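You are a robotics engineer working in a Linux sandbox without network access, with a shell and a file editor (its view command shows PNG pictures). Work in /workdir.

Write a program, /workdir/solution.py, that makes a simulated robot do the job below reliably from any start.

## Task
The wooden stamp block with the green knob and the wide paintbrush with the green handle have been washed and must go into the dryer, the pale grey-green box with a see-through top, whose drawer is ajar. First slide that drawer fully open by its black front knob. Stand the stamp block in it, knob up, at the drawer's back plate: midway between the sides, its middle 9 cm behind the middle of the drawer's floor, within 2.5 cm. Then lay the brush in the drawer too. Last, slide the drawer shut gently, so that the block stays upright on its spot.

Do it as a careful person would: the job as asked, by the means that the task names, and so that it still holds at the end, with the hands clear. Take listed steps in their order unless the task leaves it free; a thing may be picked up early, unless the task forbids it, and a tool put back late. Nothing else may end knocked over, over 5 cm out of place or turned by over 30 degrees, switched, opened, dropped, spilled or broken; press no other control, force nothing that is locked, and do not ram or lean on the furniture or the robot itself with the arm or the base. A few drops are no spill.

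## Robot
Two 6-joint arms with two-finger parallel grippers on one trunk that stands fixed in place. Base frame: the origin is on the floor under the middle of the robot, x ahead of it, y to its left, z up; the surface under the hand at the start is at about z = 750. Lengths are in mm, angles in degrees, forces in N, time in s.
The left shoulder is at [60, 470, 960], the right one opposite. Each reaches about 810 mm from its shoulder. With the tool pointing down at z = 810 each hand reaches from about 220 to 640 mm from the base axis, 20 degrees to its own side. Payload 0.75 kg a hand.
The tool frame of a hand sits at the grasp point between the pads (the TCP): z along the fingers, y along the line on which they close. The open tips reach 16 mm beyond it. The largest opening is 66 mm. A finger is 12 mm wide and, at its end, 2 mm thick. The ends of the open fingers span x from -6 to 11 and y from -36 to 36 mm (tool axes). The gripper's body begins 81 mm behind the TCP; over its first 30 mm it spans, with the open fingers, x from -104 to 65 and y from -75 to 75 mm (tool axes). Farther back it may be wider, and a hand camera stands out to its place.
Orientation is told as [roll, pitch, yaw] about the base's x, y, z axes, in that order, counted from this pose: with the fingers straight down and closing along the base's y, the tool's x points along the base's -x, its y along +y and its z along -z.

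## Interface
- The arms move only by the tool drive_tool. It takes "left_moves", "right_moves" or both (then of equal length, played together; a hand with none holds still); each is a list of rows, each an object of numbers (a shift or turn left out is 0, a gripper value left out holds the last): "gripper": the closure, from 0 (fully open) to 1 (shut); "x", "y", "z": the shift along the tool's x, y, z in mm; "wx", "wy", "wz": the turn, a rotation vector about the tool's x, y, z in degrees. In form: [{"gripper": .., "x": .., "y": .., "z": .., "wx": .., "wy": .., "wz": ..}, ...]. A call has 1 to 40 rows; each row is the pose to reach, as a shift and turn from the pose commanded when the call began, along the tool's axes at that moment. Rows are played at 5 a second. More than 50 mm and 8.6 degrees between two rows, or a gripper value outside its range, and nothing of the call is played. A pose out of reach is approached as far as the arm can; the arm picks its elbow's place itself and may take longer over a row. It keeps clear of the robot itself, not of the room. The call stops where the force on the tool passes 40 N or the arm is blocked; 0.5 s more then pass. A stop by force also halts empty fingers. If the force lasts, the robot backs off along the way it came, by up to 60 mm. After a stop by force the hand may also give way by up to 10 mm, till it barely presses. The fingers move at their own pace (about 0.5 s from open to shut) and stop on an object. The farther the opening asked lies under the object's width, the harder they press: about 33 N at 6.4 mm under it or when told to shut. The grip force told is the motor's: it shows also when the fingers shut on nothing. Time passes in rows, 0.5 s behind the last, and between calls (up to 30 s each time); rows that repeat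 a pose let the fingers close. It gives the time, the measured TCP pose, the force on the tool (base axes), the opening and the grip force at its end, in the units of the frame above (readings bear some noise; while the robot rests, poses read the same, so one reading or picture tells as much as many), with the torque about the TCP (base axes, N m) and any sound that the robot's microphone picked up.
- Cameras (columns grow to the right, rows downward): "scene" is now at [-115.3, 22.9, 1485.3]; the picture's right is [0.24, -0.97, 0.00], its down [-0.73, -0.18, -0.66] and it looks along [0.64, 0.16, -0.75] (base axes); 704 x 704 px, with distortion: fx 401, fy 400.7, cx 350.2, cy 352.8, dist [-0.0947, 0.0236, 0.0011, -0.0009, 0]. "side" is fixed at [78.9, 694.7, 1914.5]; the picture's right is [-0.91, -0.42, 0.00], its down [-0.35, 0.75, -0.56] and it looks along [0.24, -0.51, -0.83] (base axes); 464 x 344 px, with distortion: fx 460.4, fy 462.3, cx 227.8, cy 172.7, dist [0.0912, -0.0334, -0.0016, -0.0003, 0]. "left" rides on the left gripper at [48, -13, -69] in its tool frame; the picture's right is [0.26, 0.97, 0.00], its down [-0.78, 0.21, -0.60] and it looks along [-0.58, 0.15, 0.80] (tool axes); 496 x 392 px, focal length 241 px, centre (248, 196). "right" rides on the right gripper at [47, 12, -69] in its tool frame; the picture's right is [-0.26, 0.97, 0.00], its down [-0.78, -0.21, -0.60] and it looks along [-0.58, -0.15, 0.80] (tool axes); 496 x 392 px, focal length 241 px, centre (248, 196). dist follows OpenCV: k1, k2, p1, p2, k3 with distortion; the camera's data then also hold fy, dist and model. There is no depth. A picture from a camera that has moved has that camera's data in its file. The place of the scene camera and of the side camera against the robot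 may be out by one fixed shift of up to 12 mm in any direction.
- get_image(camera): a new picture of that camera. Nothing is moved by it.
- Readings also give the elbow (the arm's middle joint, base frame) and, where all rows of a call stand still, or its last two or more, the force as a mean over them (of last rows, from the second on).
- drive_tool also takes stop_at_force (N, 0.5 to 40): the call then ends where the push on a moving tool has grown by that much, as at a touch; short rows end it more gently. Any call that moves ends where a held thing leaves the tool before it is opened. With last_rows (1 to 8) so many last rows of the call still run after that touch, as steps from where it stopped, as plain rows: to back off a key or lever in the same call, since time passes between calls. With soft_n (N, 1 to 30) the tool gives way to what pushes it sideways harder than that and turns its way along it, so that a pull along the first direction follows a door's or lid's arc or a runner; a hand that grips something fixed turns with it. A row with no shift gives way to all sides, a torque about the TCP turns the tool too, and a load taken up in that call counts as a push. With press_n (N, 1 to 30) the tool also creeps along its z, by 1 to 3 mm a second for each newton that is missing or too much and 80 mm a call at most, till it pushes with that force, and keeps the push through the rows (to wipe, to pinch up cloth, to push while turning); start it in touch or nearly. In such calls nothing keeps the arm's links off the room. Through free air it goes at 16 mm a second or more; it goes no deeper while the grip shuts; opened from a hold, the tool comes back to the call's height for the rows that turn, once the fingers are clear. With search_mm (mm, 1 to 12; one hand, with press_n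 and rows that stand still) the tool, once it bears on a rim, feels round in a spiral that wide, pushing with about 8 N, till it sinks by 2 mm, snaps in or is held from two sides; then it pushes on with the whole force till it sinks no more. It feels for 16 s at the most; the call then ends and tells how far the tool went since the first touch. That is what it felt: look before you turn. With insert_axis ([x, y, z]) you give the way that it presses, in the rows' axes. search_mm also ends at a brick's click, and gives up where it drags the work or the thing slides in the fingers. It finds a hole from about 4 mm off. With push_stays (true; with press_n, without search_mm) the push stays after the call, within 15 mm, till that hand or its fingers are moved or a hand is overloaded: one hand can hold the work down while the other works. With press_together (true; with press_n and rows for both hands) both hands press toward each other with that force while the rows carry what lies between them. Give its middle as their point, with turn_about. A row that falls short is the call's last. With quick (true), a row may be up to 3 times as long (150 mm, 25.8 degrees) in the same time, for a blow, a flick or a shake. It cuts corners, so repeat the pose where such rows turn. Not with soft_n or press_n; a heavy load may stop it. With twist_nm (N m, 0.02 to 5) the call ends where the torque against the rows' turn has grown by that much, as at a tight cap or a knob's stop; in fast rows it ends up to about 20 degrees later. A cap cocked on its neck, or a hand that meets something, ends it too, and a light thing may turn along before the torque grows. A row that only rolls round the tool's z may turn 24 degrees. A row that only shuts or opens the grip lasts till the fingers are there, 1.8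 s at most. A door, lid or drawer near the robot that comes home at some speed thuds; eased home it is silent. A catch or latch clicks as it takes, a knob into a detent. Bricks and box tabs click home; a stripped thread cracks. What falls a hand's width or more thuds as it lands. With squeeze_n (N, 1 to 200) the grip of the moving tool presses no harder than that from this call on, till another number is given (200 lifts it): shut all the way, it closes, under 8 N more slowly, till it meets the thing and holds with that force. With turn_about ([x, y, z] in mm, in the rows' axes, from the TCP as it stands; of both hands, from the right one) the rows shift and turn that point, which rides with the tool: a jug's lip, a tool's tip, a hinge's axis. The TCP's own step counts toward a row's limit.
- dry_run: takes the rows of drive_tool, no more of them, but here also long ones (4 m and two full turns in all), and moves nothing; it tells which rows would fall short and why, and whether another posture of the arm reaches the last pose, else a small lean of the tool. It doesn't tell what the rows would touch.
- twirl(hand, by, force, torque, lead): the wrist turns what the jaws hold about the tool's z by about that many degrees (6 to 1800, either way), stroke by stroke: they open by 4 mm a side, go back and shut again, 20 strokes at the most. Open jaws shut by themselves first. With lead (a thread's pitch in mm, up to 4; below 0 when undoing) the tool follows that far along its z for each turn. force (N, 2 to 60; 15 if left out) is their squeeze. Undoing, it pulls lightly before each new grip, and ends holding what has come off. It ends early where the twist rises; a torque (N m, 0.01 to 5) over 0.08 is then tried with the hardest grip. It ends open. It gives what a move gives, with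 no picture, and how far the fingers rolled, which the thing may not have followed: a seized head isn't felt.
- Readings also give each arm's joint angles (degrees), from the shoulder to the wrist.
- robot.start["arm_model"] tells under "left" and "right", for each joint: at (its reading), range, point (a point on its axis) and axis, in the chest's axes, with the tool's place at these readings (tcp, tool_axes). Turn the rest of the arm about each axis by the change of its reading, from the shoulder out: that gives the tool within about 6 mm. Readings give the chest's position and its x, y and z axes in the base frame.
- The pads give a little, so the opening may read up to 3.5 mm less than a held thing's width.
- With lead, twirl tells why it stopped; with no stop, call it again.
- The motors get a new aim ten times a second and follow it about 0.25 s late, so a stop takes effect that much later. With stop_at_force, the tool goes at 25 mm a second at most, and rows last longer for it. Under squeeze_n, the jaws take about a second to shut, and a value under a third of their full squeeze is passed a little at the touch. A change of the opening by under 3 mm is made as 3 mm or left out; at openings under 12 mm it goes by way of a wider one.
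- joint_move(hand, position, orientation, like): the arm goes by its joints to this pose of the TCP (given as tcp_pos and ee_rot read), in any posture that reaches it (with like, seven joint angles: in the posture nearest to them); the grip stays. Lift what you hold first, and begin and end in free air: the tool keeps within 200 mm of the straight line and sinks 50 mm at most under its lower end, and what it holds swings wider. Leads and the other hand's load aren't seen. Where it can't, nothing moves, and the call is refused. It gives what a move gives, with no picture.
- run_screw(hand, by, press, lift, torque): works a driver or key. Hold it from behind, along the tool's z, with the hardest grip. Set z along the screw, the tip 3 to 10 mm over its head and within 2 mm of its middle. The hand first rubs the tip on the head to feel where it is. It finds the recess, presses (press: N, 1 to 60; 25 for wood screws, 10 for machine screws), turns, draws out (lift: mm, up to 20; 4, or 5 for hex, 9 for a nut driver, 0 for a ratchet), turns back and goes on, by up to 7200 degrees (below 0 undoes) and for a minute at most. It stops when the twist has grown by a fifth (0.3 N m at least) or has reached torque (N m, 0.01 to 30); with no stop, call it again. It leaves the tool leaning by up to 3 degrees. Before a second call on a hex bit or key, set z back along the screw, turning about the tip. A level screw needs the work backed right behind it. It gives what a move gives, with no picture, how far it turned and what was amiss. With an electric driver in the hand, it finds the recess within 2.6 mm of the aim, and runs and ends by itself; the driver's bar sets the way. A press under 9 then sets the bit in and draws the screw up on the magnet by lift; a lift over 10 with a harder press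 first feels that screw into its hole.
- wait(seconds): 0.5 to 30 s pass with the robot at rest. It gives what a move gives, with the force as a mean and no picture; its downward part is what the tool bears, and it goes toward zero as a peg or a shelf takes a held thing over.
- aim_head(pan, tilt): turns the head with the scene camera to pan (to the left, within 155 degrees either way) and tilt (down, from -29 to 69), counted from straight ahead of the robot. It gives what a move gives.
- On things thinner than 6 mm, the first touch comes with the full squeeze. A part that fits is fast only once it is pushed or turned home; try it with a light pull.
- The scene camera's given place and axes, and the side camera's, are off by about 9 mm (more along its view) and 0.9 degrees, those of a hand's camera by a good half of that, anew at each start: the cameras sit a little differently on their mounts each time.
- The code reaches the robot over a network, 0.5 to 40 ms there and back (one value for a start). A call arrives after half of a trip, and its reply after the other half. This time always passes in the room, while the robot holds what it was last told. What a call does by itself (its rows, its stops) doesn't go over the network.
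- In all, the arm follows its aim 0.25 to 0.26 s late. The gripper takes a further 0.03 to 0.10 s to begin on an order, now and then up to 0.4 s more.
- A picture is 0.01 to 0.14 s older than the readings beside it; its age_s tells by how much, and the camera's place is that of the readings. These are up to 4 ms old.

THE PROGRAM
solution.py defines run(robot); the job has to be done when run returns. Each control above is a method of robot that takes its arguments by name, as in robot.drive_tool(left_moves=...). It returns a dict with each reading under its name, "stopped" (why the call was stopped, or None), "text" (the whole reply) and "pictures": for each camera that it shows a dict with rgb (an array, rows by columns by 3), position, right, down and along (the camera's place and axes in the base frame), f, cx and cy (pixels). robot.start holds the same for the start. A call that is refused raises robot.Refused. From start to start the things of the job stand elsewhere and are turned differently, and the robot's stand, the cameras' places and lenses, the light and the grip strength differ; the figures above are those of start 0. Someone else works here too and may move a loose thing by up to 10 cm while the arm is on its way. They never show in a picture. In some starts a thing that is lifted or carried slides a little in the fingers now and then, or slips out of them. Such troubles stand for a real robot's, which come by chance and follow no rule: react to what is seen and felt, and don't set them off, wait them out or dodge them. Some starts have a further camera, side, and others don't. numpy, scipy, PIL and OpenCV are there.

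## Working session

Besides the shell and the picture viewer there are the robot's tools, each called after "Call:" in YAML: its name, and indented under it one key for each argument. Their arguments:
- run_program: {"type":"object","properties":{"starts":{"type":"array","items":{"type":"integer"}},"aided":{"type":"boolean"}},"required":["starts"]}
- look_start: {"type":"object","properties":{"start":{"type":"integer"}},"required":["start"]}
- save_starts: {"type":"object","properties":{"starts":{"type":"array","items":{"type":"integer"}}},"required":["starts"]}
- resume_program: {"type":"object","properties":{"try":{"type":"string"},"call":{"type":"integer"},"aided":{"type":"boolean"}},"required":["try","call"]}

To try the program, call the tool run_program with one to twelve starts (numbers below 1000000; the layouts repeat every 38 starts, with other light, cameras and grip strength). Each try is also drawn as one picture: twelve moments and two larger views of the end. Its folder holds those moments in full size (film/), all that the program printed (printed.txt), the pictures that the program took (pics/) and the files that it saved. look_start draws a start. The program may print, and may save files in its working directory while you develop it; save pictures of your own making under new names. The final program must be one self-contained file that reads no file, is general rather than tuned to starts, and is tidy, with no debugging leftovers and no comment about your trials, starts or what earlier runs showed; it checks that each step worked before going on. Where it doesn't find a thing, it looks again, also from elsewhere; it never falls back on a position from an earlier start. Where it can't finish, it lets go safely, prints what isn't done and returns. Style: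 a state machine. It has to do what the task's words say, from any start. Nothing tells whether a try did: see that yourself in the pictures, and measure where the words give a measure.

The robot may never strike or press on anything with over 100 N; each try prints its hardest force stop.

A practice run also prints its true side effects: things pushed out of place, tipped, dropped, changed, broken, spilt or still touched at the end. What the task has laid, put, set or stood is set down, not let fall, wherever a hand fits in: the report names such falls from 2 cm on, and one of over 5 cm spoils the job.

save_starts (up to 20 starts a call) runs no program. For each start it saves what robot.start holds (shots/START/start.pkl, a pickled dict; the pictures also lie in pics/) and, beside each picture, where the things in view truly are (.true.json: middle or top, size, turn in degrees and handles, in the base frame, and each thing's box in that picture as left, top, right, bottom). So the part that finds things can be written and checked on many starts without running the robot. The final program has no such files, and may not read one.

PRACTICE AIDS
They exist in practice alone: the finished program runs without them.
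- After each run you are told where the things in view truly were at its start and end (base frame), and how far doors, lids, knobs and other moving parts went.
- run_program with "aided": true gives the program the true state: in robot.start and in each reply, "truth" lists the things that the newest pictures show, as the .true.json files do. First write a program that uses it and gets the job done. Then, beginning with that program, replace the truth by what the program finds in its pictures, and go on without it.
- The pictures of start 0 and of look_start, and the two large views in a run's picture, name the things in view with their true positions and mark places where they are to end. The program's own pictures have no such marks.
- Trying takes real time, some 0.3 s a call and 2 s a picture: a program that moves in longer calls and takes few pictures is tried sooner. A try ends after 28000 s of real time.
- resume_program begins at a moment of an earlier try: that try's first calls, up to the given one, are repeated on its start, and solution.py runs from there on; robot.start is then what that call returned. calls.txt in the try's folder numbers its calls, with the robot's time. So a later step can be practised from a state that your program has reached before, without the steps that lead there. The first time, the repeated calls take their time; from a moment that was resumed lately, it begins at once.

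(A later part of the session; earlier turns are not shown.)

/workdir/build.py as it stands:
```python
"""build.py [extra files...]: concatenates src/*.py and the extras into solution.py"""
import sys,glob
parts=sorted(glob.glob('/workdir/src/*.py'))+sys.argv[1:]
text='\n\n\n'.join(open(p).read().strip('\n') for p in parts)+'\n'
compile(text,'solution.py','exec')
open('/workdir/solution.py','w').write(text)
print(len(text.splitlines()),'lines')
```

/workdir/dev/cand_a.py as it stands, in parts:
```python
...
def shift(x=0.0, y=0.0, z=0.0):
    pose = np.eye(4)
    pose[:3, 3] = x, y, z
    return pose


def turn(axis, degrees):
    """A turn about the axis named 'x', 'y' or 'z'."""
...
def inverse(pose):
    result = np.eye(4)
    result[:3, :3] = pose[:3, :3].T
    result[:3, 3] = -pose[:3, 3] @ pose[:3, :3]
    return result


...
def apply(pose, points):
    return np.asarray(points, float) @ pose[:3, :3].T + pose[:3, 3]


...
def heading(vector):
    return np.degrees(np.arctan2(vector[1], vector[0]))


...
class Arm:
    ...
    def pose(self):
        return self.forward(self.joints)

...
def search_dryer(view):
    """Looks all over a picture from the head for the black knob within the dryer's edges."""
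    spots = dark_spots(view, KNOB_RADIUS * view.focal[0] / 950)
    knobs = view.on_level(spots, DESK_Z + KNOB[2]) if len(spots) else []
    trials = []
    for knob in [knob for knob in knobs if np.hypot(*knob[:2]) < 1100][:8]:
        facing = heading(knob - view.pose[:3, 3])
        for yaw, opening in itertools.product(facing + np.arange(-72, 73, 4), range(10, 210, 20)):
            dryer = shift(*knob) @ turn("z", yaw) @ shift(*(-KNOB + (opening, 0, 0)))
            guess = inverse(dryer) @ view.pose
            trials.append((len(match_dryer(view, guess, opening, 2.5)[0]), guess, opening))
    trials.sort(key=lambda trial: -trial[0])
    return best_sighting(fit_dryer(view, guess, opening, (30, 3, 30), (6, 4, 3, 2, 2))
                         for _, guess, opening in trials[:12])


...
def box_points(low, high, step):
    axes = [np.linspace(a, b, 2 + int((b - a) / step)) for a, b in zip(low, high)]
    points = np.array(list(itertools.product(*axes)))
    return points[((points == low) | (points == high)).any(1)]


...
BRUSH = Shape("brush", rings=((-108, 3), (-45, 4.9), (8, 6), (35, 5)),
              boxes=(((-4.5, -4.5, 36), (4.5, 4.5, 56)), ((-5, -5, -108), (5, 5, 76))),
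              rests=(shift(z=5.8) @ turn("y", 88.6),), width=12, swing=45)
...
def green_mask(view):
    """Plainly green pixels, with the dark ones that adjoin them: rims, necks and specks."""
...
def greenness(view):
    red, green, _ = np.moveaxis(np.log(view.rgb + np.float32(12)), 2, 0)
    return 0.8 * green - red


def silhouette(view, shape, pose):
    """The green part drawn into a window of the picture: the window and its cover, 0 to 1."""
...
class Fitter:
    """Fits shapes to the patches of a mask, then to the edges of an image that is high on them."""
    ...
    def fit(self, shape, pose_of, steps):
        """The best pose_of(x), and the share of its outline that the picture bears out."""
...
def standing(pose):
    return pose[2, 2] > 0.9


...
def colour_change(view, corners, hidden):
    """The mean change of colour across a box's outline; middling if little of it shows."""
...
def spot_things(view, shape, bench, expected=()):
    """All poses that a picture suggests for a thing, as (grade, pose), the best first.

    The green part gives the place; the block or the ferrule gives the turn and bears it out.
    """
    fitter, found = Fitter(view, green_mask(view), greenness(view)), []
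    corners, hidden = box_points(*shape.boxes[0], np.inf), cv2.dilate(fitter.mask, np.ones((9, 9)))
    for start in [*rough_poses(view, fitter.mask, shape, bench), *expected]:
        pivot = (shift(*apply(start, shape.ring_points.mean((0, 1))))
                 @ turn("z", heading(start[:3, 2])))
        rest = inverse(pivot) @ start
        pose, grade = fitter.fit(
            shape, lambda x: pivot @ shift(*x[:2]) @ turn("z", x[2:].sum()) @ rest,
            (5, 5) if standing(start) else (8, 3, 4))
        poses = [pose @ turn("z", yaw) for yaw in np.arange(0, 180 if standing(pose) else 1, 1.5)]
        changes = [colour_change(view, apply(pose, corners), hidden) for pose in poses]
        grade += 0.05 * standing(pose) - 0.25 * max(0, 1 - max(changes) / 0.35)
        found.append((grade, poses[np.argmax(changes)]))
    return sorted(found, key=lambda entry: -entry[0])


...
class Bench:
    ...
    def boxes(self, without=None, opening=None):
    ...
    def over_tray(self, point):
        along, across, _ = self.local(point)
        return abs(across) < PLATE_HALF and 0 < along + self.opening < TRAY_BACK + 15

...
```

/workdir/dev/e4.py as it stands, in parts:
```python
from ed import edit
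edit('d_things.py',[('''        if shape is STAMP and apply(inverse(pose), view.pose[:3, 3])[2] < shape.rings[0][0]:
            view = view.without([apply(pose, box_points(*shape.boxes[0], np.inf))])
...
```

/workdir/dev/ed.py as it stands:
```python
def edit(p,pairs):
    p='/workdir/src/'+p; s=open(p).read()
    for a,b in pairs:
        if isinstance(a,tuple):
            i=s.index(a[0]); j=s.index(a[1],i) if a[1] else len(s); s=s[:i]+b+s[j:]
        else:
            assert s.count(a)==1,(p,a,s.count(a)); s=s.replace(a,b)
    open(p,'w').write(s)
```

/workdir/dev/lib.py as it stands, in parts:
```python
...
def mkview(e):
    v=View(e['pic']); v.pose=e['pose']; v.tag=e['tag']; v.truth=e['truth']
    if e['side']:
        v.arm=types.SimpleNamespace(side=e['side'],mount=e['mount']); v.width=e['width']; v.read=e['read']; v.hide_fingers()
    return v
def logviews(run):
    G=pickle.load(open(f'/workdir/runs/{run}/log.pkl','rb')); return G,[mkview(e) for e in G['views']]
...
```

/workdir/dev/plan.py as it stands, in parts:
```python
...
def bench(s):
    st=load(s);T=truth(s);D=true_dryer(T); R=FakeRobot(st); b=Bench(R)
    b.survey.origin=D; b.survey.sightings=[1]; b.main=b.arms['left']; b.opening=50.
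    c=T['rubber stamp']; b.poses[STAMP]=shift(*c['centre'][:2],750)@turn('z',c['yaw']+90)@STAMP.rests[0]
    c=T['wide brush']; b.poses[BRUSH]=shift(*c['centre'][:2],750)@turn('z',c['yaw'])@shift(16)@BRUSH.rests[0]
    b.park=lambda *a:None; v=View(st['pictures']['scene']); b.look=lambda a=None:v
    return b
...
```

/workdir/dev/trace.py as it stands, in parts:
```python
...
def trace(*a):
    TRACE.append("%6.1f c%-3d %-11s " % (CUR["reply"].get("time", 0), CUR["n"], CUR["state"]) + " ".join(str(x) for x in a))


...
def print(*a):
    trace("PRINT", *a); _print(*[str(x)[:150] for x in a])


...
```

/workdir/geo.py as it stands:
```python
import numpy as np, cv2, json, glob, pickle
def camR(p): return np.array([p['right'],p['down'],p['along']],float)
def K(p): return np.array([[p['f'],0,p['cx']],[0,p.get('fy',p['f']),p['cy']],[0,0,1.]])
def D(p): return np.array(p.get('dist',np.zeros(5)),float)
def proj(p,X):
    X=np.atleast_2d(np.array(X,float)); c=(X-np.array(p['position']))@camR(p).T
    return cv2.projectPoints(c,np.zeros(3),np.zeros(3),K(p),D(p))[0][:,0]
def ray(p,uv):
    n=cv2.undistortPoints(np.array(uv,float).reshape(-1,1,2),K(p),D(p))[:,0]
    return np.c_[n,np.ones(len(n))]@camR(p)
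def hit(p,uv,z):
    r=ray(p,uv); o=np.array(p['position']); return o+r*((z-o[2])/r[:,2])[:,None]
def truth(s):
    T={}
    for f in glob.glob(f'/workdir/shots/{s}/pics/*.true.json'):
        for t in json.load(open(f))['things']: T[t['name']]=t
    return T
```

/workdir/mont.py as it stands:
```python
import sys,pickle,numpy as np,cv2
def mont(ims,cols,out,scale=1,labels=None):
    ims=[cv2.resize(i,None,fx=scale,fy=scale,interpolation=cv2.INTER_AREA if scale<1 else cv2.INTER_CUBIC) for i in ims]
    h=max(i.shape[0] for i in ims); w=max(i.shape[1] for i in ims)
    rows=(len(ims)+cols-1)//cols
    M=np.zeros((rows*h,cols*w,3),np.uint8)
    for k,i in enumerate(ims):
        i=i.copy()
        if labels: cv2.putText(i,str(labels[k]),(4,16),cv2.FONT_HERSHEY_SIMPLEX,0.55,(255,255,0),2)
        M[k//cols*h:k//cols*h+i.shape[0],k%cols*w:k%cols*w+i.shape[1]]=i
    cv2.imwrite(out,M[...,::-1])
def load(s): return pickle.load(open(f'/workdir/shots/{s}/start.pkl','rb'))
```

View /workdir/runs/024_start190/film.png

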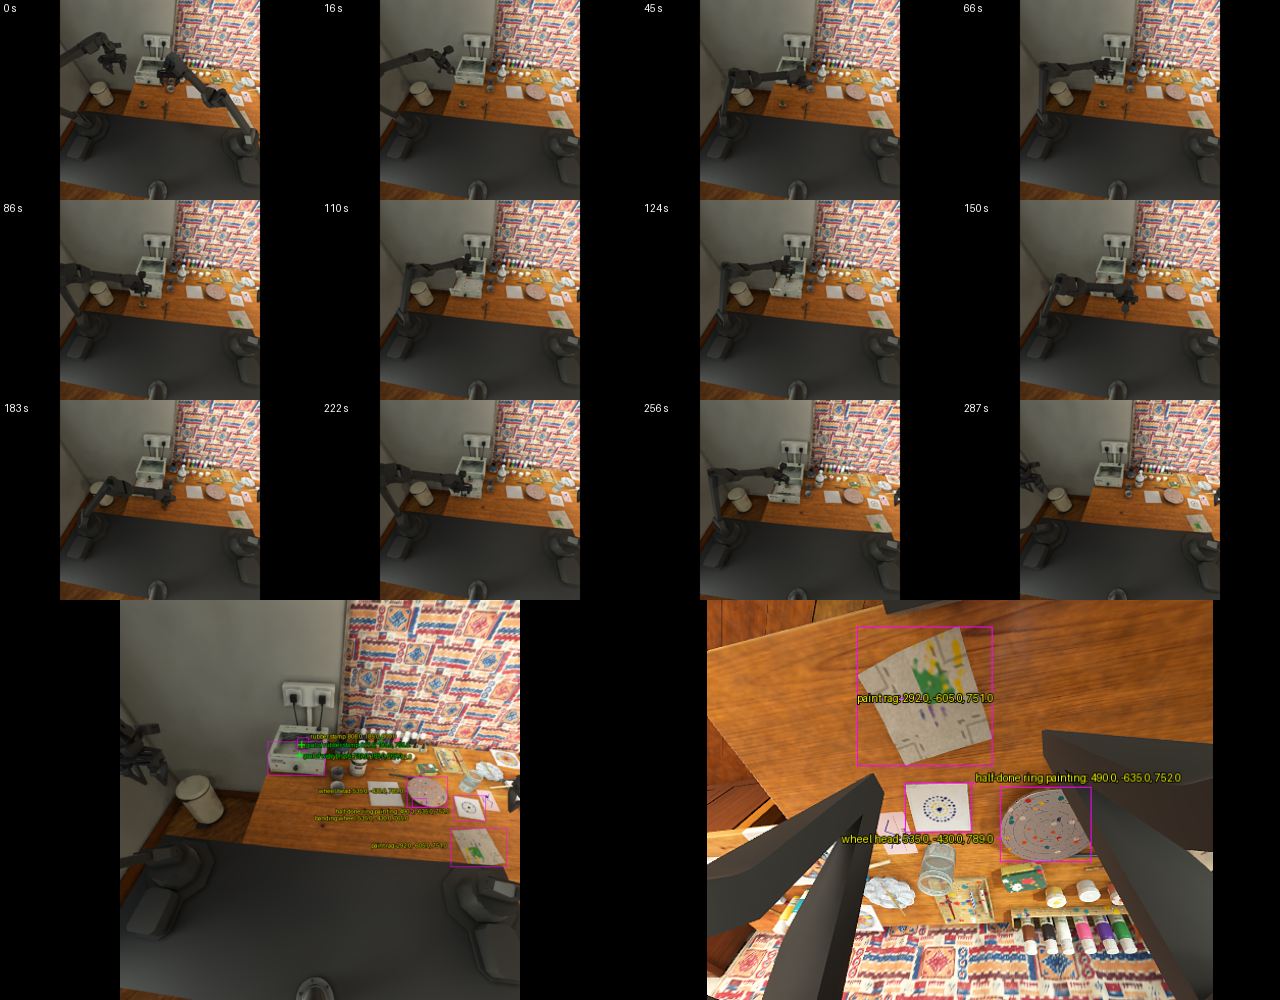

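```bash
cd /workdir; ls runs/024_start190 runs/024_start190/pics | tr '\n' ' ' | cut -c1-1800; echo; tail -62 runs/024_start209/calls.txt | cut -c1-150; cut -c1-250 /tmp/s1.txt | grep -v "ok  $"; wc -l /tmp/s1.txt
```

```text
runs/024_start190: calls.txt film film.png pics printed.txt solution.py  runs/024_start190/pics: 000_left.json 000_left.png 000_right.json 000_right.png 000_scene.json 000_scene.png 000_side.json 000_side.png 006_scene.json 006_scene.png 009_left.json 009_left.png 012_left.json 012_left.png 016_left.json 016_left.png 020_left.json 020_left.png 023_left.json 023_left.png 026_left.json 026_left.png 028_left.json 028_left.png 031_left.json 031_left.png 049_left.json 049_left.png 051_left.json 051_left.png 053_left.json 053_left.png 056_left.json 056_left.png 058_left.json 058_left.png 082_left.json 082_left.png 085_left.json 085_left.png 087_left.json 087_left.png 090_left.json 090_left.png 094_left.json 094_left.png 096_left.json 096_left.png 102_left.json 102_left.png 104_left.json 104_left.png 107_left.json 107_left.png 109_left.json 109_left.png 145_left.json 145_left.png 147_left.json 147_left.png 149_left.json 149_left.png 151_scene.json 151_scene.png 153_left.json 153_left.png 155_left.json 155_left.png 157_scene.json 157_scene.png 159_left.json 159_left.png 161_left.json 161_left.png 163_left.json 163_left.png 165_left.json 165_left.png 168_left.json 168_left.png 170_left.json 170_left.png 183_left.json 183_left.png 185_left.json 185_left.png 

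111 185.9 s get_image
112 187.4 s drive_tool
113 188.7 s drive_tool
114 189.8 s drive_tool
115 190.6 s drive_tool
116 191.3 s drive_tool
117 192.1 s drive_tool
118 193.6 s drive_tool
119 194.3 s drive_tool
120 195.0 s drive_tool
121 195.8 s drive_tool
122 197.3 s drive_tool
123 199.4 s drive_tool
124 205.6 s drive_tool
125 207.3 s drive_tool
126 208.2 s drive_tool
127 209.2 s drive_tool
128 210.5 s drive_tool
129 211.6 s drive_tool
130 212.3 s drive_tool
131 213.1 s drive_tool
132 213.8 s drive_tool
133 214.6 s drive_tool
134 215.3 s drive_tool
135 217.2 s drive_tool
136 219.4 s drive_tool
137 220.7 s drive_tool
138 225.8 s drive_tool
139 225.8 s get_image
140 228.7 s drive_tool
141 228.7 s get_image
142 230.3 s drive_tool
143 230.3 s get_image
144 233.7 s drive_tool
145 233.7 s get_image
146 235.2 s drive_tool
147 236.5 s drive_tool
148 238.6 s drive_tool
149 240.2 s drive_tool
150 246.3 s drive_tool
151 248.6 s drive_tool
152 249.4 s drive_tool
153 250.9 s drive_tool
154 253.0 s drive_tool
155 254.4 s drive_tool
156 254.4 s get_image
157 256.2 s drive_tool
158 256.2 s get_image
159 257.7 s drive_tool
160 259.0 s drive_tool
161 261.0 s drive_tool
162 261.9 s drive_tool
163 263.4 s drive_tool
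164 264.2 s drive_tool
165 264.9 s drive_tool
166 266.2 s drive_tool
167 268.4 s drive_tool
168 269.7 s drive_tool
169 269.7 s get_image
170 272.2 s drive_tool
171 272.2 s get_image
172 276.8 s drive_tool
0 3 ok {'dryer': (2, 'set_down')} ['shove stamp [-357.  -61.    0.]']
1 3 ok {'dryer': (2, 'set_down')} ['shove stamp [-379.   11.    0.]']
3 3 ok {'dryer': (2, 'set_down')} ['shove stamp [-345.  -25.    0.]']
6 3 ok {'dryer': (2, 'set_down')} ['shove brush [-244. -218.  132.]']
8 3 ok {'dryer': (2, 'set_down')} ['shove brush [-287. -247.   40.]']
12 3 ok {'deck': (-21, 'pick_up'), 'dryer': (2, 'set_down')} []
0 5 ok {'dryer': (2, 'set_down')} ['shove brush [-255. -249.   -6.]']
1 5 ok {'dryer': (2, 'set_down')} ['shove stamp [-324.  -64.    0.]']
3 5 ok {'dryer': (2, 'set_down')} ['shove brush [-368. -200.   88.]']
8 5 ok {'dryer': (2, 'set_down')} ['shove stamp [-273.   38.    0.]']
11 5 ok {'dryer': (2, 'set_down')} ['shove brush [-272. -254.   44.]']
50 /tmp/s1.txt
```

```bash
cd /workdir/dev; cat > pm.py <<'E'
"""pm.py RUN nums: montage of a run's own pictures"""
import sys,glob,cv2,numpy as np
sys.path.insert(0,'/workdir')
from mont import mont
ims=[];tags=[]
for n in sys.argv[2:]:
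    p=glob.glob(f'/workdir/runs/{sys.argv[1]}/pics/{int(n):03d}_*.png')[0]; im=cv2.imread(p)[...,::-1]
    ims.append(cv2.resize(im,(496,392)) if 'scene' in p else im[::-1,::-1].copy()); tags.append(n)
n=len(ims); mont(ims,4 if n>6 else 3,'/workdir/v/a.png',0.75 if n>6 else 1,tags)
E
python3 pm.py 024_start190 147 149 153 155 159 161 163 165 168 170 183 185
```

```text
(no output)
```

View /workdir/v/a.png

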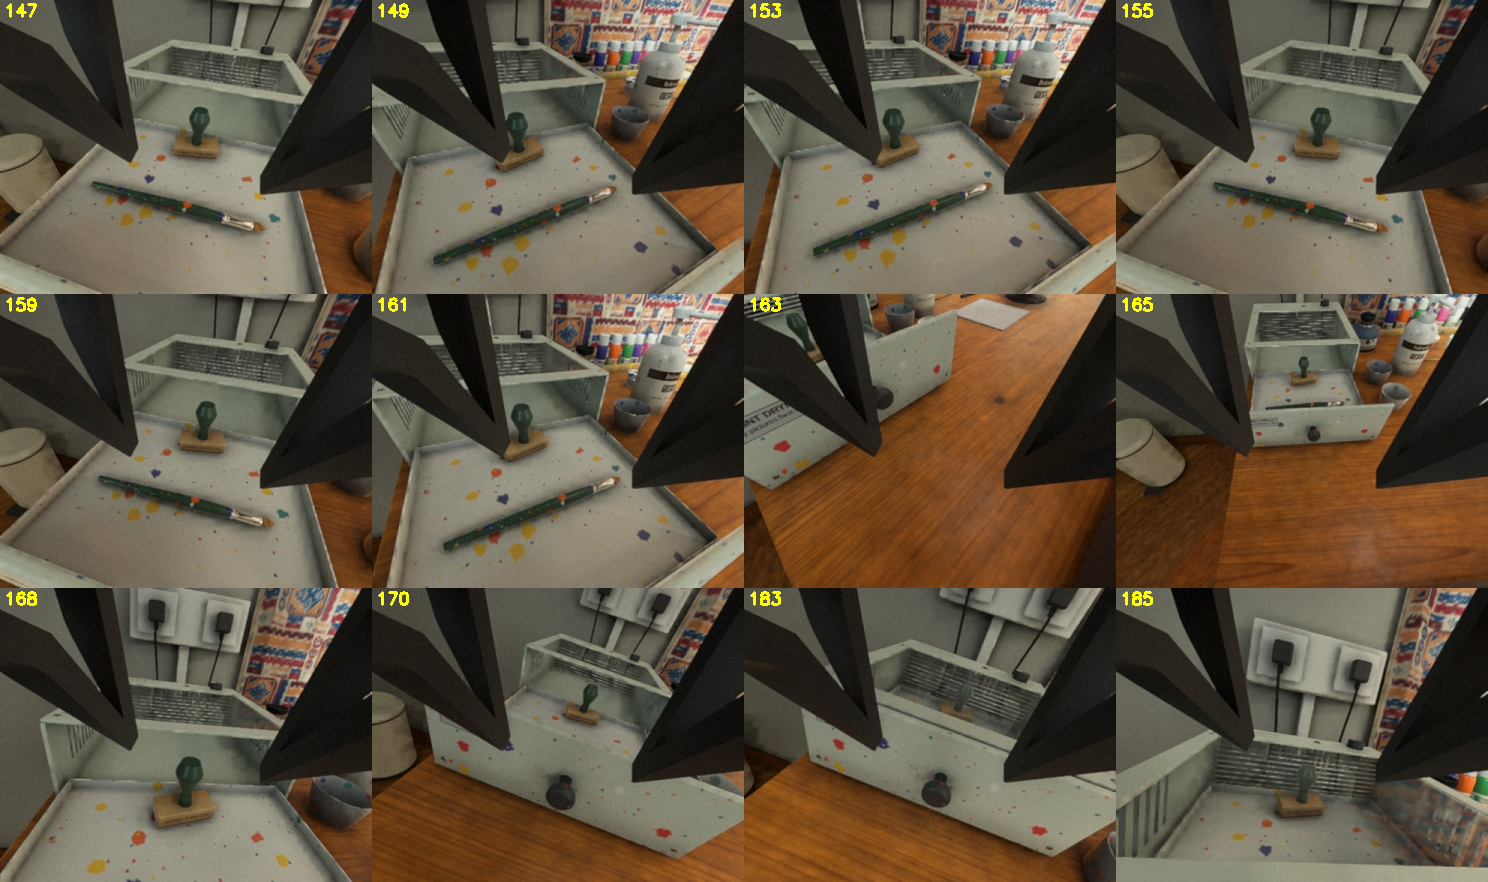

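```bash
cd /workdir; python3 build.py dev/trace.py; for r in runs/024*; do echo -n "$(basename $r) $(ls $r/pics/*.png | wc -l) scene $(ls $r/pics/*scene.png | wc -l); "; done
```

```text
1904 lines
024_start190 43 scene 4; 024_start193 31 scene 3; 024_start196 30 scene 2; 024_start199 41 scene 4; 024_start203 30 scene 2; 024_start206 39 scene 3; 024_start209 36 scene 3; 024_start212 30 scene 2; 024_start215 44 scene 3; 024_start217 32 scene 4; 024_start221 30 scene 2; 024_start226 30 scene 2; 
```

Call:
run_program:
  starts: [190]
  aided: true

```text
start 190: the program ran to its end; ended at 247 s after 137 calls; force stops 0; side effects: none; picture: runs/025_start190/film.png
truly, at the start (base frame, mm): dryer drawer middle [636.0, 185.0, 782.0], slid to 50.0 (shut 0.0, open 205.0); rubber stamp middle [325.0, 196.0, 783.0], turned -90.0 degrees; dryer tray top [682.0, 185.0, 765.0], turned -90.0 degrees; wide brush middle [318.0, 3.0, 756.0], turned -2.0 degrees; gesso cup middle [520.0, -20.0, 771.0], turned -90.0 degrees; gesso pump middle [659.0, -115.0, 923.0], slid to -0.0 (shut 0.0, open 13.0); mixing cup middle [620.0, -15.0, 771.0], turned -90.0 degrees; gesso bottle middle [670.0, -115.0, 820.0], turned -90.0 degrees; practice canvas board middle [535.0, -245.0, 752.0], turned -86.0 degrees
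truly, at the end (base frame, mm): dryer drawer middle [686.0, 185.0, 782.0], slid to -0.0 (shut 0.0, open 205.0); rubber stamp middle [812.0, 182.0, 800.0], turned -101.0 degrees; dryer tray top [732.0, 185.0, 765.0], turned -90.0 degrees; wide brush middle [710.0, 190.0, 773.0], turned -90.0 degrees; paint rag middle [292.0, -605.0, 751.0], its own corners [[200.0, -539.0, 751.0], [230.0, -697.0, 753.0], [384.0, -672.0, 753.0], [359.0, -514.0, 751.0]], 100% lying open; wheel head middle [535.0, -430.0, 789.0], turned to -0.0 degrees (shut 0.0, open 360.0); half-done ring painting middle [490.0, -635.0, 752.0], turned -96.0 degrees; banding wheel middle [535.0, -430.0, 765.0], turned -90.0 degrees
truly, parts that move: dryer drawer slides from 0 (shut) to 205 (open) mm: 50 at the start, 0 to 205 on the way, -0 at the end; gesso pump slides from 0 (shut) to 13 (open) mm: -0 at the start, -0 to -0 on the way, -0 at the end; wheel head turns from 0 (shut) to 360 (open) degrees: -0 at the start, -0 to -0 on the way, -0 at the end; mixer power button slides from 0 (shut) to 2 (open) mm: -0 at the start, -0 to -0 on the way, -0 at the end; mixer cup slides from 0 (shut) to 4 (open) mm: -0 at the start, -0 to -0 on the way, -0 at the end; mixer counterweight turns from 0 (shut) to 360 (open) degrees: 0 at the start, 0 to 0 on the way, 0 at the end; dryer dial turns from 0 (shut) to 180 (open) degrees: 0 at the start, 0 to 0 on the way, 0 at the end; dryer fan turns from 0 (shut) to 360 (open) degrees: 0 at the start, 0 to 0 on the way, 0 at the end
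Done: the stamp stands on its spot and the brush lies in the shut drawer.
```

```bash
cd /workdir/dev; export OMP_NUM_THREADS=1 OPENBLAS_NUM_THREADS=1; grep -E "look|grades|spot |PRINT" ../runs/025_start190/trace.txt | tail -42 | cut -c1-150; cat > q1.py <<'E'
from lib import *
import json
G,V=logviews('025_start190')
ref=[v for v in V if v.arm][-1]
ims=[]
# use the traced run's calibration on the unaided run's pictures
D=G['dryer']
e=[e for e in G['views'] if e['side']=='left' and 'LAY' in e['tag']][-1]
print(json.load(open('/workdir/runs/024_start190/pics/147_left.json')))
for n in (147,149,153,155,159,161):
    im=cv2.imread(f'/workdir/runs/024_start190/pics/{n}_left.png')[...,::-1].copy()
    v=mkview(dict(e,pic=dict(e['pic'],rgb=im)))
    m=green_mask(v); o=im.copy(); o[m>0]=(o[m>0]*.5+(0,127,0)).astype(np.uint8); o[v.clear==0]//=2
    ims.append(o[::-1,::-1].copy())
mont(ims,3,'/workdir/v/a.png',1,['']*6)
E
python3 q1.py
```

```text
  90.8 c41  STAND_STAMP look 10 left
  92.8 c43  STAND_STAMP look 11 left
  92.8 c43  STAND_STAMP    grades [0.96, 0.96, 0.4, 0.4]
  92.8 c43  STAND_STAMP spot stamp [-299.2    9.6   54.2] up1.00 hx-1 hz0 [333.7 188.1 805.3]
  99.1 c45  PICK_UP     look 12 left
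  99.1 c45  PICK_UP        grades [0.93, 0.87, 0.56, 0.33]
  99.1 c45  PICK_UP     spot stamp [-299.2    9.7   54.2] up1.00 hx-1 hz0 [333.7 188.2 805.3]
 101.0 c47  PICK_UP     look 13 left
 101.0 c47  PICK_UP        grades [0.88, 0.75, 0.5, 0.42]
 101.0 c47  PICK_UP     spot stamp [-299.7    9.7   54.2] up1.00 hx1 hz0 [333.2 188.2 805.3]
 108.0 c52  PICK_UP     look 14 left
 113.9 c54  SET_DOWN    look 15 left
 125.3 c67  SET_DOWN    look 16 left
 133.4 c72  STAND_STAMP look 17 left
 136.3 c74  STAND_STAMP look 18 left
 136.3 c74  STAND_STAMP    grades [0.81, 0.81]
 136.3 c74  STAND_STAMP spot stamp [-16.7  -2.8  72.5] up1.00 hx-14 hz0 [616.  171.2 823.6]
 139.1 c76  LAY_BRUSH   look 19 left
 144.2 c78  LAY_BRUSH   look 20 left
 144.2 c78  LAY_BRUSH      grades [0.92, 0.91, 0.65]
 144.2 c78  LAY_BRUSH   spot brush [-287.5 -184.2    4.5] up0.02 hx-2 hz-2 [342.3  -5.8 755.6]
 157.5 c81  PICK_UP     look 21 left
 157.5 c81  PICK_UP        grades [0.9, 0.89, 0.65]
 157.5 c81  PICK_UP     spot brush [-285.5 -182.6    4.5] up0.02 hx-2 hz-2 [344.3  -4.3 755.6]
 159.2 c83  PICK_UP     look 22 left
 159.2 c83  PICK_UP        grades [0.88, 0.87, 0.62]
 159.2 c83  PICK_UP     spot brush [-286.6 -183.4    4.5] up0.02 hx-2 hz-2 [343.2  -5.1 755.6]
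 174.0 c98  PICK_UP     look 23 left
 191.0 c101 SET_DOWN    look 24 left
 200.0 c111 SET_DOWN    look 25 left
 210.0 c116 LAY_BRUSH   look 26 left
 212.5 c118 LAY_BRUSH   look 27 left
 212.5 c118 LAY_BRUSH      grades [0.59, 0.59, 0.59, 0.43]
 212.5 c118 LAY_BRUSH   spot brush [-117.9  -11.1   22.8] up0.02 hx-90 hz-90 [514.6 164.5 773.9]
 214.2 c120 SHUT_DRAWER look 28 left
 214.2 c120 SHUT_DRAWER    grades [0.82, 0.81]
 214.2 c120 SHUT_DRAWER spot stamp [-17.5  -2.8  72.5] up1.00 hx-5 hz0 [615.1 171.2 823.6]
 217.7 c122 SHUT_DRAWER look 29 left
 238.9 c134 SHUT_DRAWER look 30 left
 241.0 c136 CHECK_STAMP look 31 left
 241.0 c136 CHECK_STAMP spot lid [0.3 0.7 0. ]
 241.0 c136 CHECK_STAMP PRINT Done: the stamp stands on its spot and the brush lies in the shut drawer.
{'position': [416.4, 158.3, 937.9], 'right': [-0.2387, 0.971, 0.0161], 'down': [0.6143, 0.1381, 0.7769], 'along': [0.752, 0.1954, -0.6295], 'f': 241.2, 'cx': 248.0, 'cy': 196.0, 'age_s': 0.028}
```

View /workdir/v/a.png

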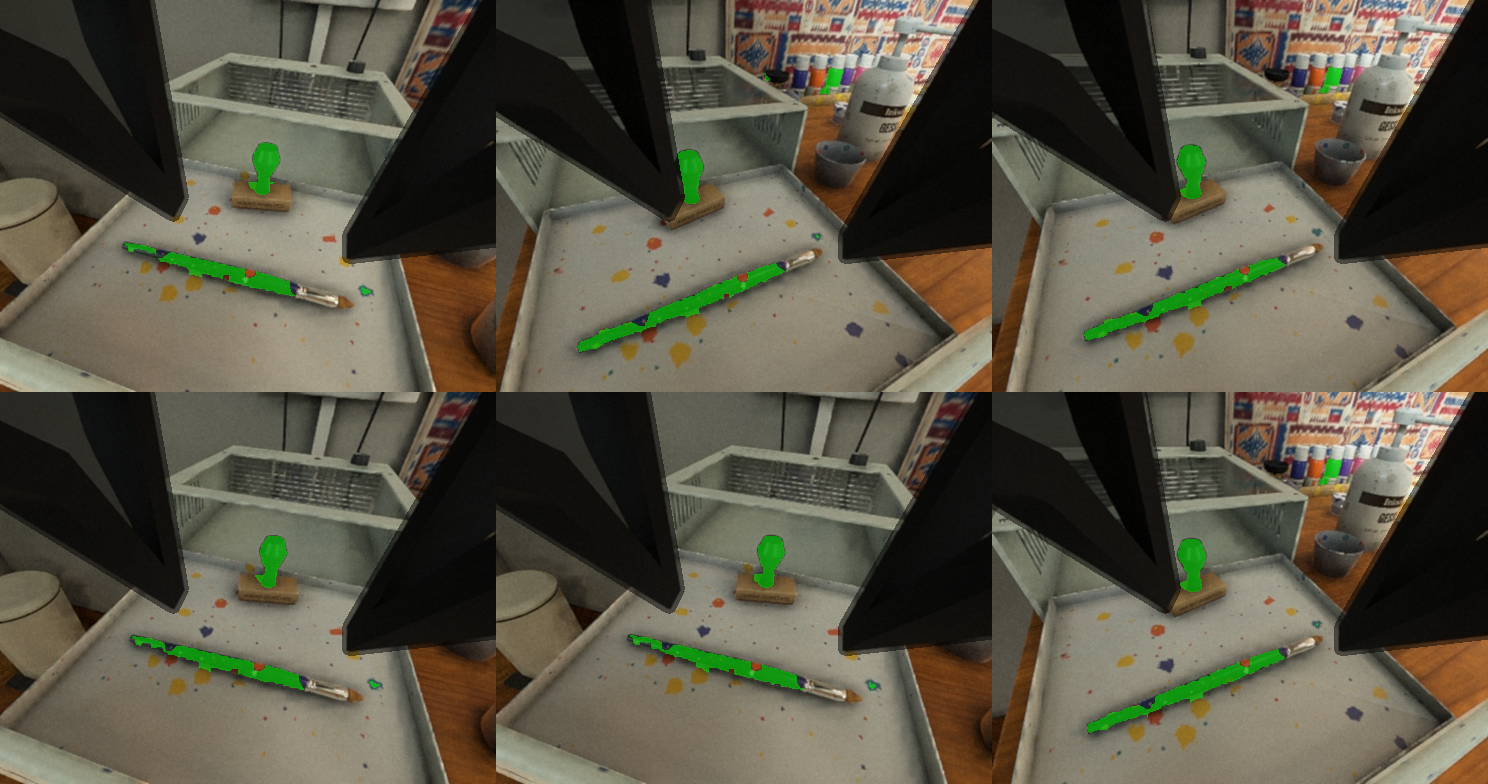

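```bash
cd /workdir/dev; export OMP_NUM_THREADS=1 OPENBLAS_NUM_THREADS=1; pkill -f sim.py; grep -c ok /tmp/s1.txt; grep FAIL /tmp/s1.txt | cut -c1-300; cat > q2.py <<'E'
from lib import *
runs=sorted(os.path.basename(os.path.dirname(p)) for k in ('018','019','021','023','025') for p in glob.glob(f'/workdir/runs/{k}*/log.pkl'))
for r in runs:
    G=pickle.load(open(f'/workdir/runs/{r}/log.pkl','rb')); o=r
    E=[e for e in G['views'] if 'LAY' in e['tag'] and e['side'] and 'brush' in e['poses'] and abs(apply(inverse(e['dryer']),e['poses']['brush'][:3,3])[2]-22.8)<1]
    for e in E[1:3]:
        v=mkview(e); v.pose=e['pose0']; start=e['poses']['brush']; f=Fitter(v,green_mask(v),greenness(v))
        pivot=shift(*apply(start,BRUSH.ring_points.mean((0,1))))@turn('z',heading(start[:3,2])); rest=inverse(pivot)@start
        p,g=f.fit(BRUSH,lambda x:pivot@shift(*x[:2])@turn('z',x[2])@rest,(8,3,4))
        c=colour_change(v,apply(p,box_points(*BRUSH.boxes[0],np.inf)),cv2.dilate(f.mask,np.ones((9,9))))
        w,cov=silhouette(v,BRUSH,p); fill=(cov*f.mask[w]).sum()/((cov*v.clear[w]).sum()+1)
        o+='  fit %.2f change %.2f total %.2f fill %.2f off %s'%(g,c,g-.25*max(0,1-c/.35),fill,apply(inverse(start),p[:3,3])[1:].round())
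    print(o)
E
python3 q2.py
```

```text
76
018_start12  fit 0.81 change 0.18 total 0.69 fill 0.84 off [-2.  0.]
018_start2
018_start27  fit 0.76 change 0.11 total 0.59 fill 0.72 off [-0. -6.]
018_start35  fit 0.00 change 0.02 total -0.23 fill 0.00 off [10. -6.]  fit 0.79 change 0.21 total 0.69 fill 0.87 off [-0.  0.]
018_start36  fit 0.78 change 0.26 total 0.72 fill 0.85 off [0. 2.]
018_start5  fit 0.81 change 0.16 total 0.67 fill 0.84 off [-2.  1.]
019_start2  fit 0.74 change 0.17 total 0.62 fill 0.75 off [-0.  4.]
019_start76  fit 0.73 change 0.17 total 0.60 fill 0.76 off [0. 0.]
019_start77  fit 0.70 change 0.16 total 0.56 fill 0.81 off [0. 4.]
019_start79  fit 0.75 change 0.22 total 0.66 fill 0.79 off [ 1. -1.]
019_start80  fit 0.80 change 0.21 total 0.70 fill 0.80 off [1. 5.]
019_start82  fit 0.79 change 0.23 total 0.70 fill 0.82 off [1. 4.]
019_start83  fit 0.72 change 0.20 total 0.61 fill 0.71 off [-0.  7.]
019_start84  fit 0.78 change 0.14 total 0.62 fill 0.83 off [1. 2.]
019_start85  fit 0.78 change 0.18 total 0.66 fill 0.82 off [-4.  3.]
019_start86  fit 0.82 change 0.17 total 0.69 fill 0.84 off [-3.  5.]
019_start87  fit 0.77 change 0.27 total 0.71 fill 0.83 off [ 1. -1.]
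019_start89  fit 0.77 change 0.16 total 0.63 fill 0.85 off [-1.  2.]
021_start100  fit 0.74 change 0.22 total 0.64 fill 0.84 off [1. 2.]
021_start88
021_start90  fit 0.78 change 0.17 total 0.65 fill 0.78 off [ 1. -3.]
021_start91  fit 0.76 change 0.18 total 0.64 fill 0.81 off [-1. -0.]
021_start92  fit 0.78 change 0.22 total 0.68 fill 0.83 off [1. 6.]
021_start93  fit 0.82 change 0.19 total 0.71 fill 0.86 off [-1. -1.]
021_start94  fit 0.82 change 0.14 total 0.66 fill 0.87 off [-2.  4.]
021_start95  fit 0.78 change 0.13 total 0.62 fill 0.86 off [-2.  4.]
021_start97  fit 0.74 change 0.15 total 0.60 fill 0.77 off [ 1. -5.]
021_start98  fit 0.77 change 0.19 total 0.66 fill 0.84 off [0. 4.]
023_start126  fit 0.85 change 0.23 total 0.77 fill 0.90 off [-2. -0.]
023_start164  fit 0.86 change 0.24 total 0.78 fill 0.92 off [ 1. -1.]
023_start50  fit 0.80 change 0.25 total 0.73 fill 0.90 off [-1. -0.]
023_start88  fit 0.82 change 0.30 total 0.79 fill 0.87 off [-1.  1.]
025_start190  fit 0.72 change 0.17 total 0.59 fill 0.76 off [-4. -5.]
```

```bash
cd /workdir/dev; export OMP_NUM_THREADS=1 OPENBLAS_NUM_THREADS=1; cat > q3.py <<'E'
import glob,re,collections,numpy as np,sys
D=collections.defaultdict(list)
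for p in sorted(p for k in sys.argv[1:] for p in glob.glob(f'/workdir/runs/{k}*/trace.txt')):
    g=None
    for l in open(p):
        w=l.split()
        if len(w)<4: continue
        if w[3]=='look': look=w[4]
        if w[3]=='grades': g=eval(l[l.index('['):]); g=g[0] if g else 0
        if w[3]=='spot' and w[4] in('stamp','brush'):
            ok=w[5]!='False'; z=float(re.findall(r'-?\d+\.?\d*',l[l.index('['):])[2]) if ok else 0
            tray=ok and (z>65 if w[4]=='stamp' else z>15)
            D[(w[4],'pick' if w[2]=='PICK_UP' else 'find','tray' if tray else 'desk' if ok else 'MISS')].append((g,p.split('/')[3],look))
        if w[3]=='knob' and w[4]=='None': D['knob miss',].append((0,p.split('/')[3],look))
        if w[3]=='spot' and w[4]=='lid' and w[5]=='False': D['lid miss',].append((0,p.split('/')[3],look))
for k,v in sorted(D.items()):
    v.sort(reverse='MISS' in k); print(k,len(v),'median %.2f'%np.median([x[0] for x in v]),v[:7])
E
python3 q3.py 018 019 021 023 025
```

```text
('brush', 'find', 'MISS') 2 median 0.40 [(0.45, '019_start80', '11'), (0.34, '019_start80', '10')]
('brush', 'find', 'desk') 97 median 0.92 [(0.78, '019_start80', '35'), (0.79, '019_start80', '20'), (0.81, '018_start35', '10'), (0.81, '019_start82', '6'), (0.82, '019_start80', '13'), (0.83, '019_start82', '20'), (0.83, '019_start86', '20')]
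('brush', 'find', 'tray') 32 median 0.66 [(0.56, '019_start77', '27'), (0.59, '018_start27', '29'), (0.59, '025_start190', '27'), (0.6, '019_start76', '27'), (0.6, '021_start97', '27'), (0.61, '019_start83', '34'), (0.62, '019_start2', '41')]
('brush', 'pick', 'MISS') 2 median -0.11 [(-0.11, '019_start80', '9'), (-0.11, '018_start2', '35')]
('brush', 'pick', 'desk') 119 median 0.89 [(0.78, '018_start27', '24'), (0.78, '018_start5', '27'), (0.78, '019_start82', '24'), (0.78, '019_start82', '25'), (0.79, '018_start2', '45'), (0.79, '018_start2', '72'), (0.79, '018_start35', '8')]
('stamp', 'find', 'MISS') 26 median 0.22 [(0.72, '023_start88', '13'), (0.48, '018_start12', '15'), (0.45, '018_start12', '7'), (0.44, '023_start126', '17'), (0.44, '018_start12', '10'), (0.41, '018_start12', '8'), (0.38, '023_start126', '7')]
('stamp', 'find', 'desk') 69 median 0.98 [(0.74, '018_start12', '17'), (0.74, '023_start164', '11'), (0.79, '023_start126', '18'), (0.81, '023_start50', '11'), (0.88, '023_start88', '14'), (0.91, '021_start98', '7'), (0.92, '019_start84', '7')]
('stamp', 'find', 'tray') 64 median 0.93 [(0.81, '021_start98', '41'), (0.81, '025_start190', '18'), (0.82, '025_start190', '28'), (0.83, '021_start98', '18'), (0.84, '019_start77', '18'), (0.84, '021_start91', '25'), (0.85, '019_start77', '28')]
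('stamp', 'pick', 'desk') 74 median 0.93 [(0.63, '023_start164', '18'), (0.66, '023_start164', '17'), (0.67, '019_start86', '13'), (0.69, '023_start88', '20'), (0.7, '023_start50', '17'), (0.73, '018_start27', '14'), (0.74, '023_start50', '18')]
```

```bash
cd /workdir/dev; python3 - <<'E'
from ed import edit
edit('d_things.py',[
("""        grade += 0.05 * standing(pose) - 0.25 * max(0, 1 - max(changes) / 0.35)
""","""        enough = 0.18 if shape is BRUSH and bench.over_tray(pose[:3, 3]) else 0.35
        grade += 0.05 * standing(pose) - 0.25 * max(0, 1 - max(changes) / enough)
"""),
("""    The green part gives the place; the block or the ferrule gives the turn and bears it out.
""","""    The green part gives the place; the block or the ferrule gives the turn and bears it out.
    Less is asked of the ferrule on the drawer's floor, which is grey as well.
"""),
])
s=open('/workdir/src/c_dryer.py').read()
s=s.replace("trials.sort(key=lambda trial: -trial[0])","options.sort(key=lambda option: -option[0])").replace("trials","options")
open('/workdir/src/c_dryer.py','w').write(s)
E
cd ..; python3 build.py; awk 'length>100' solution.py; grep -n trial solution.py; python3 -m py_compile solution.py; cp solution.py dev/cand_b.py; diff dev/cand_a.py dev/cand_b.py | grep -c '^>'
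```

```text
1802 lines
7
```

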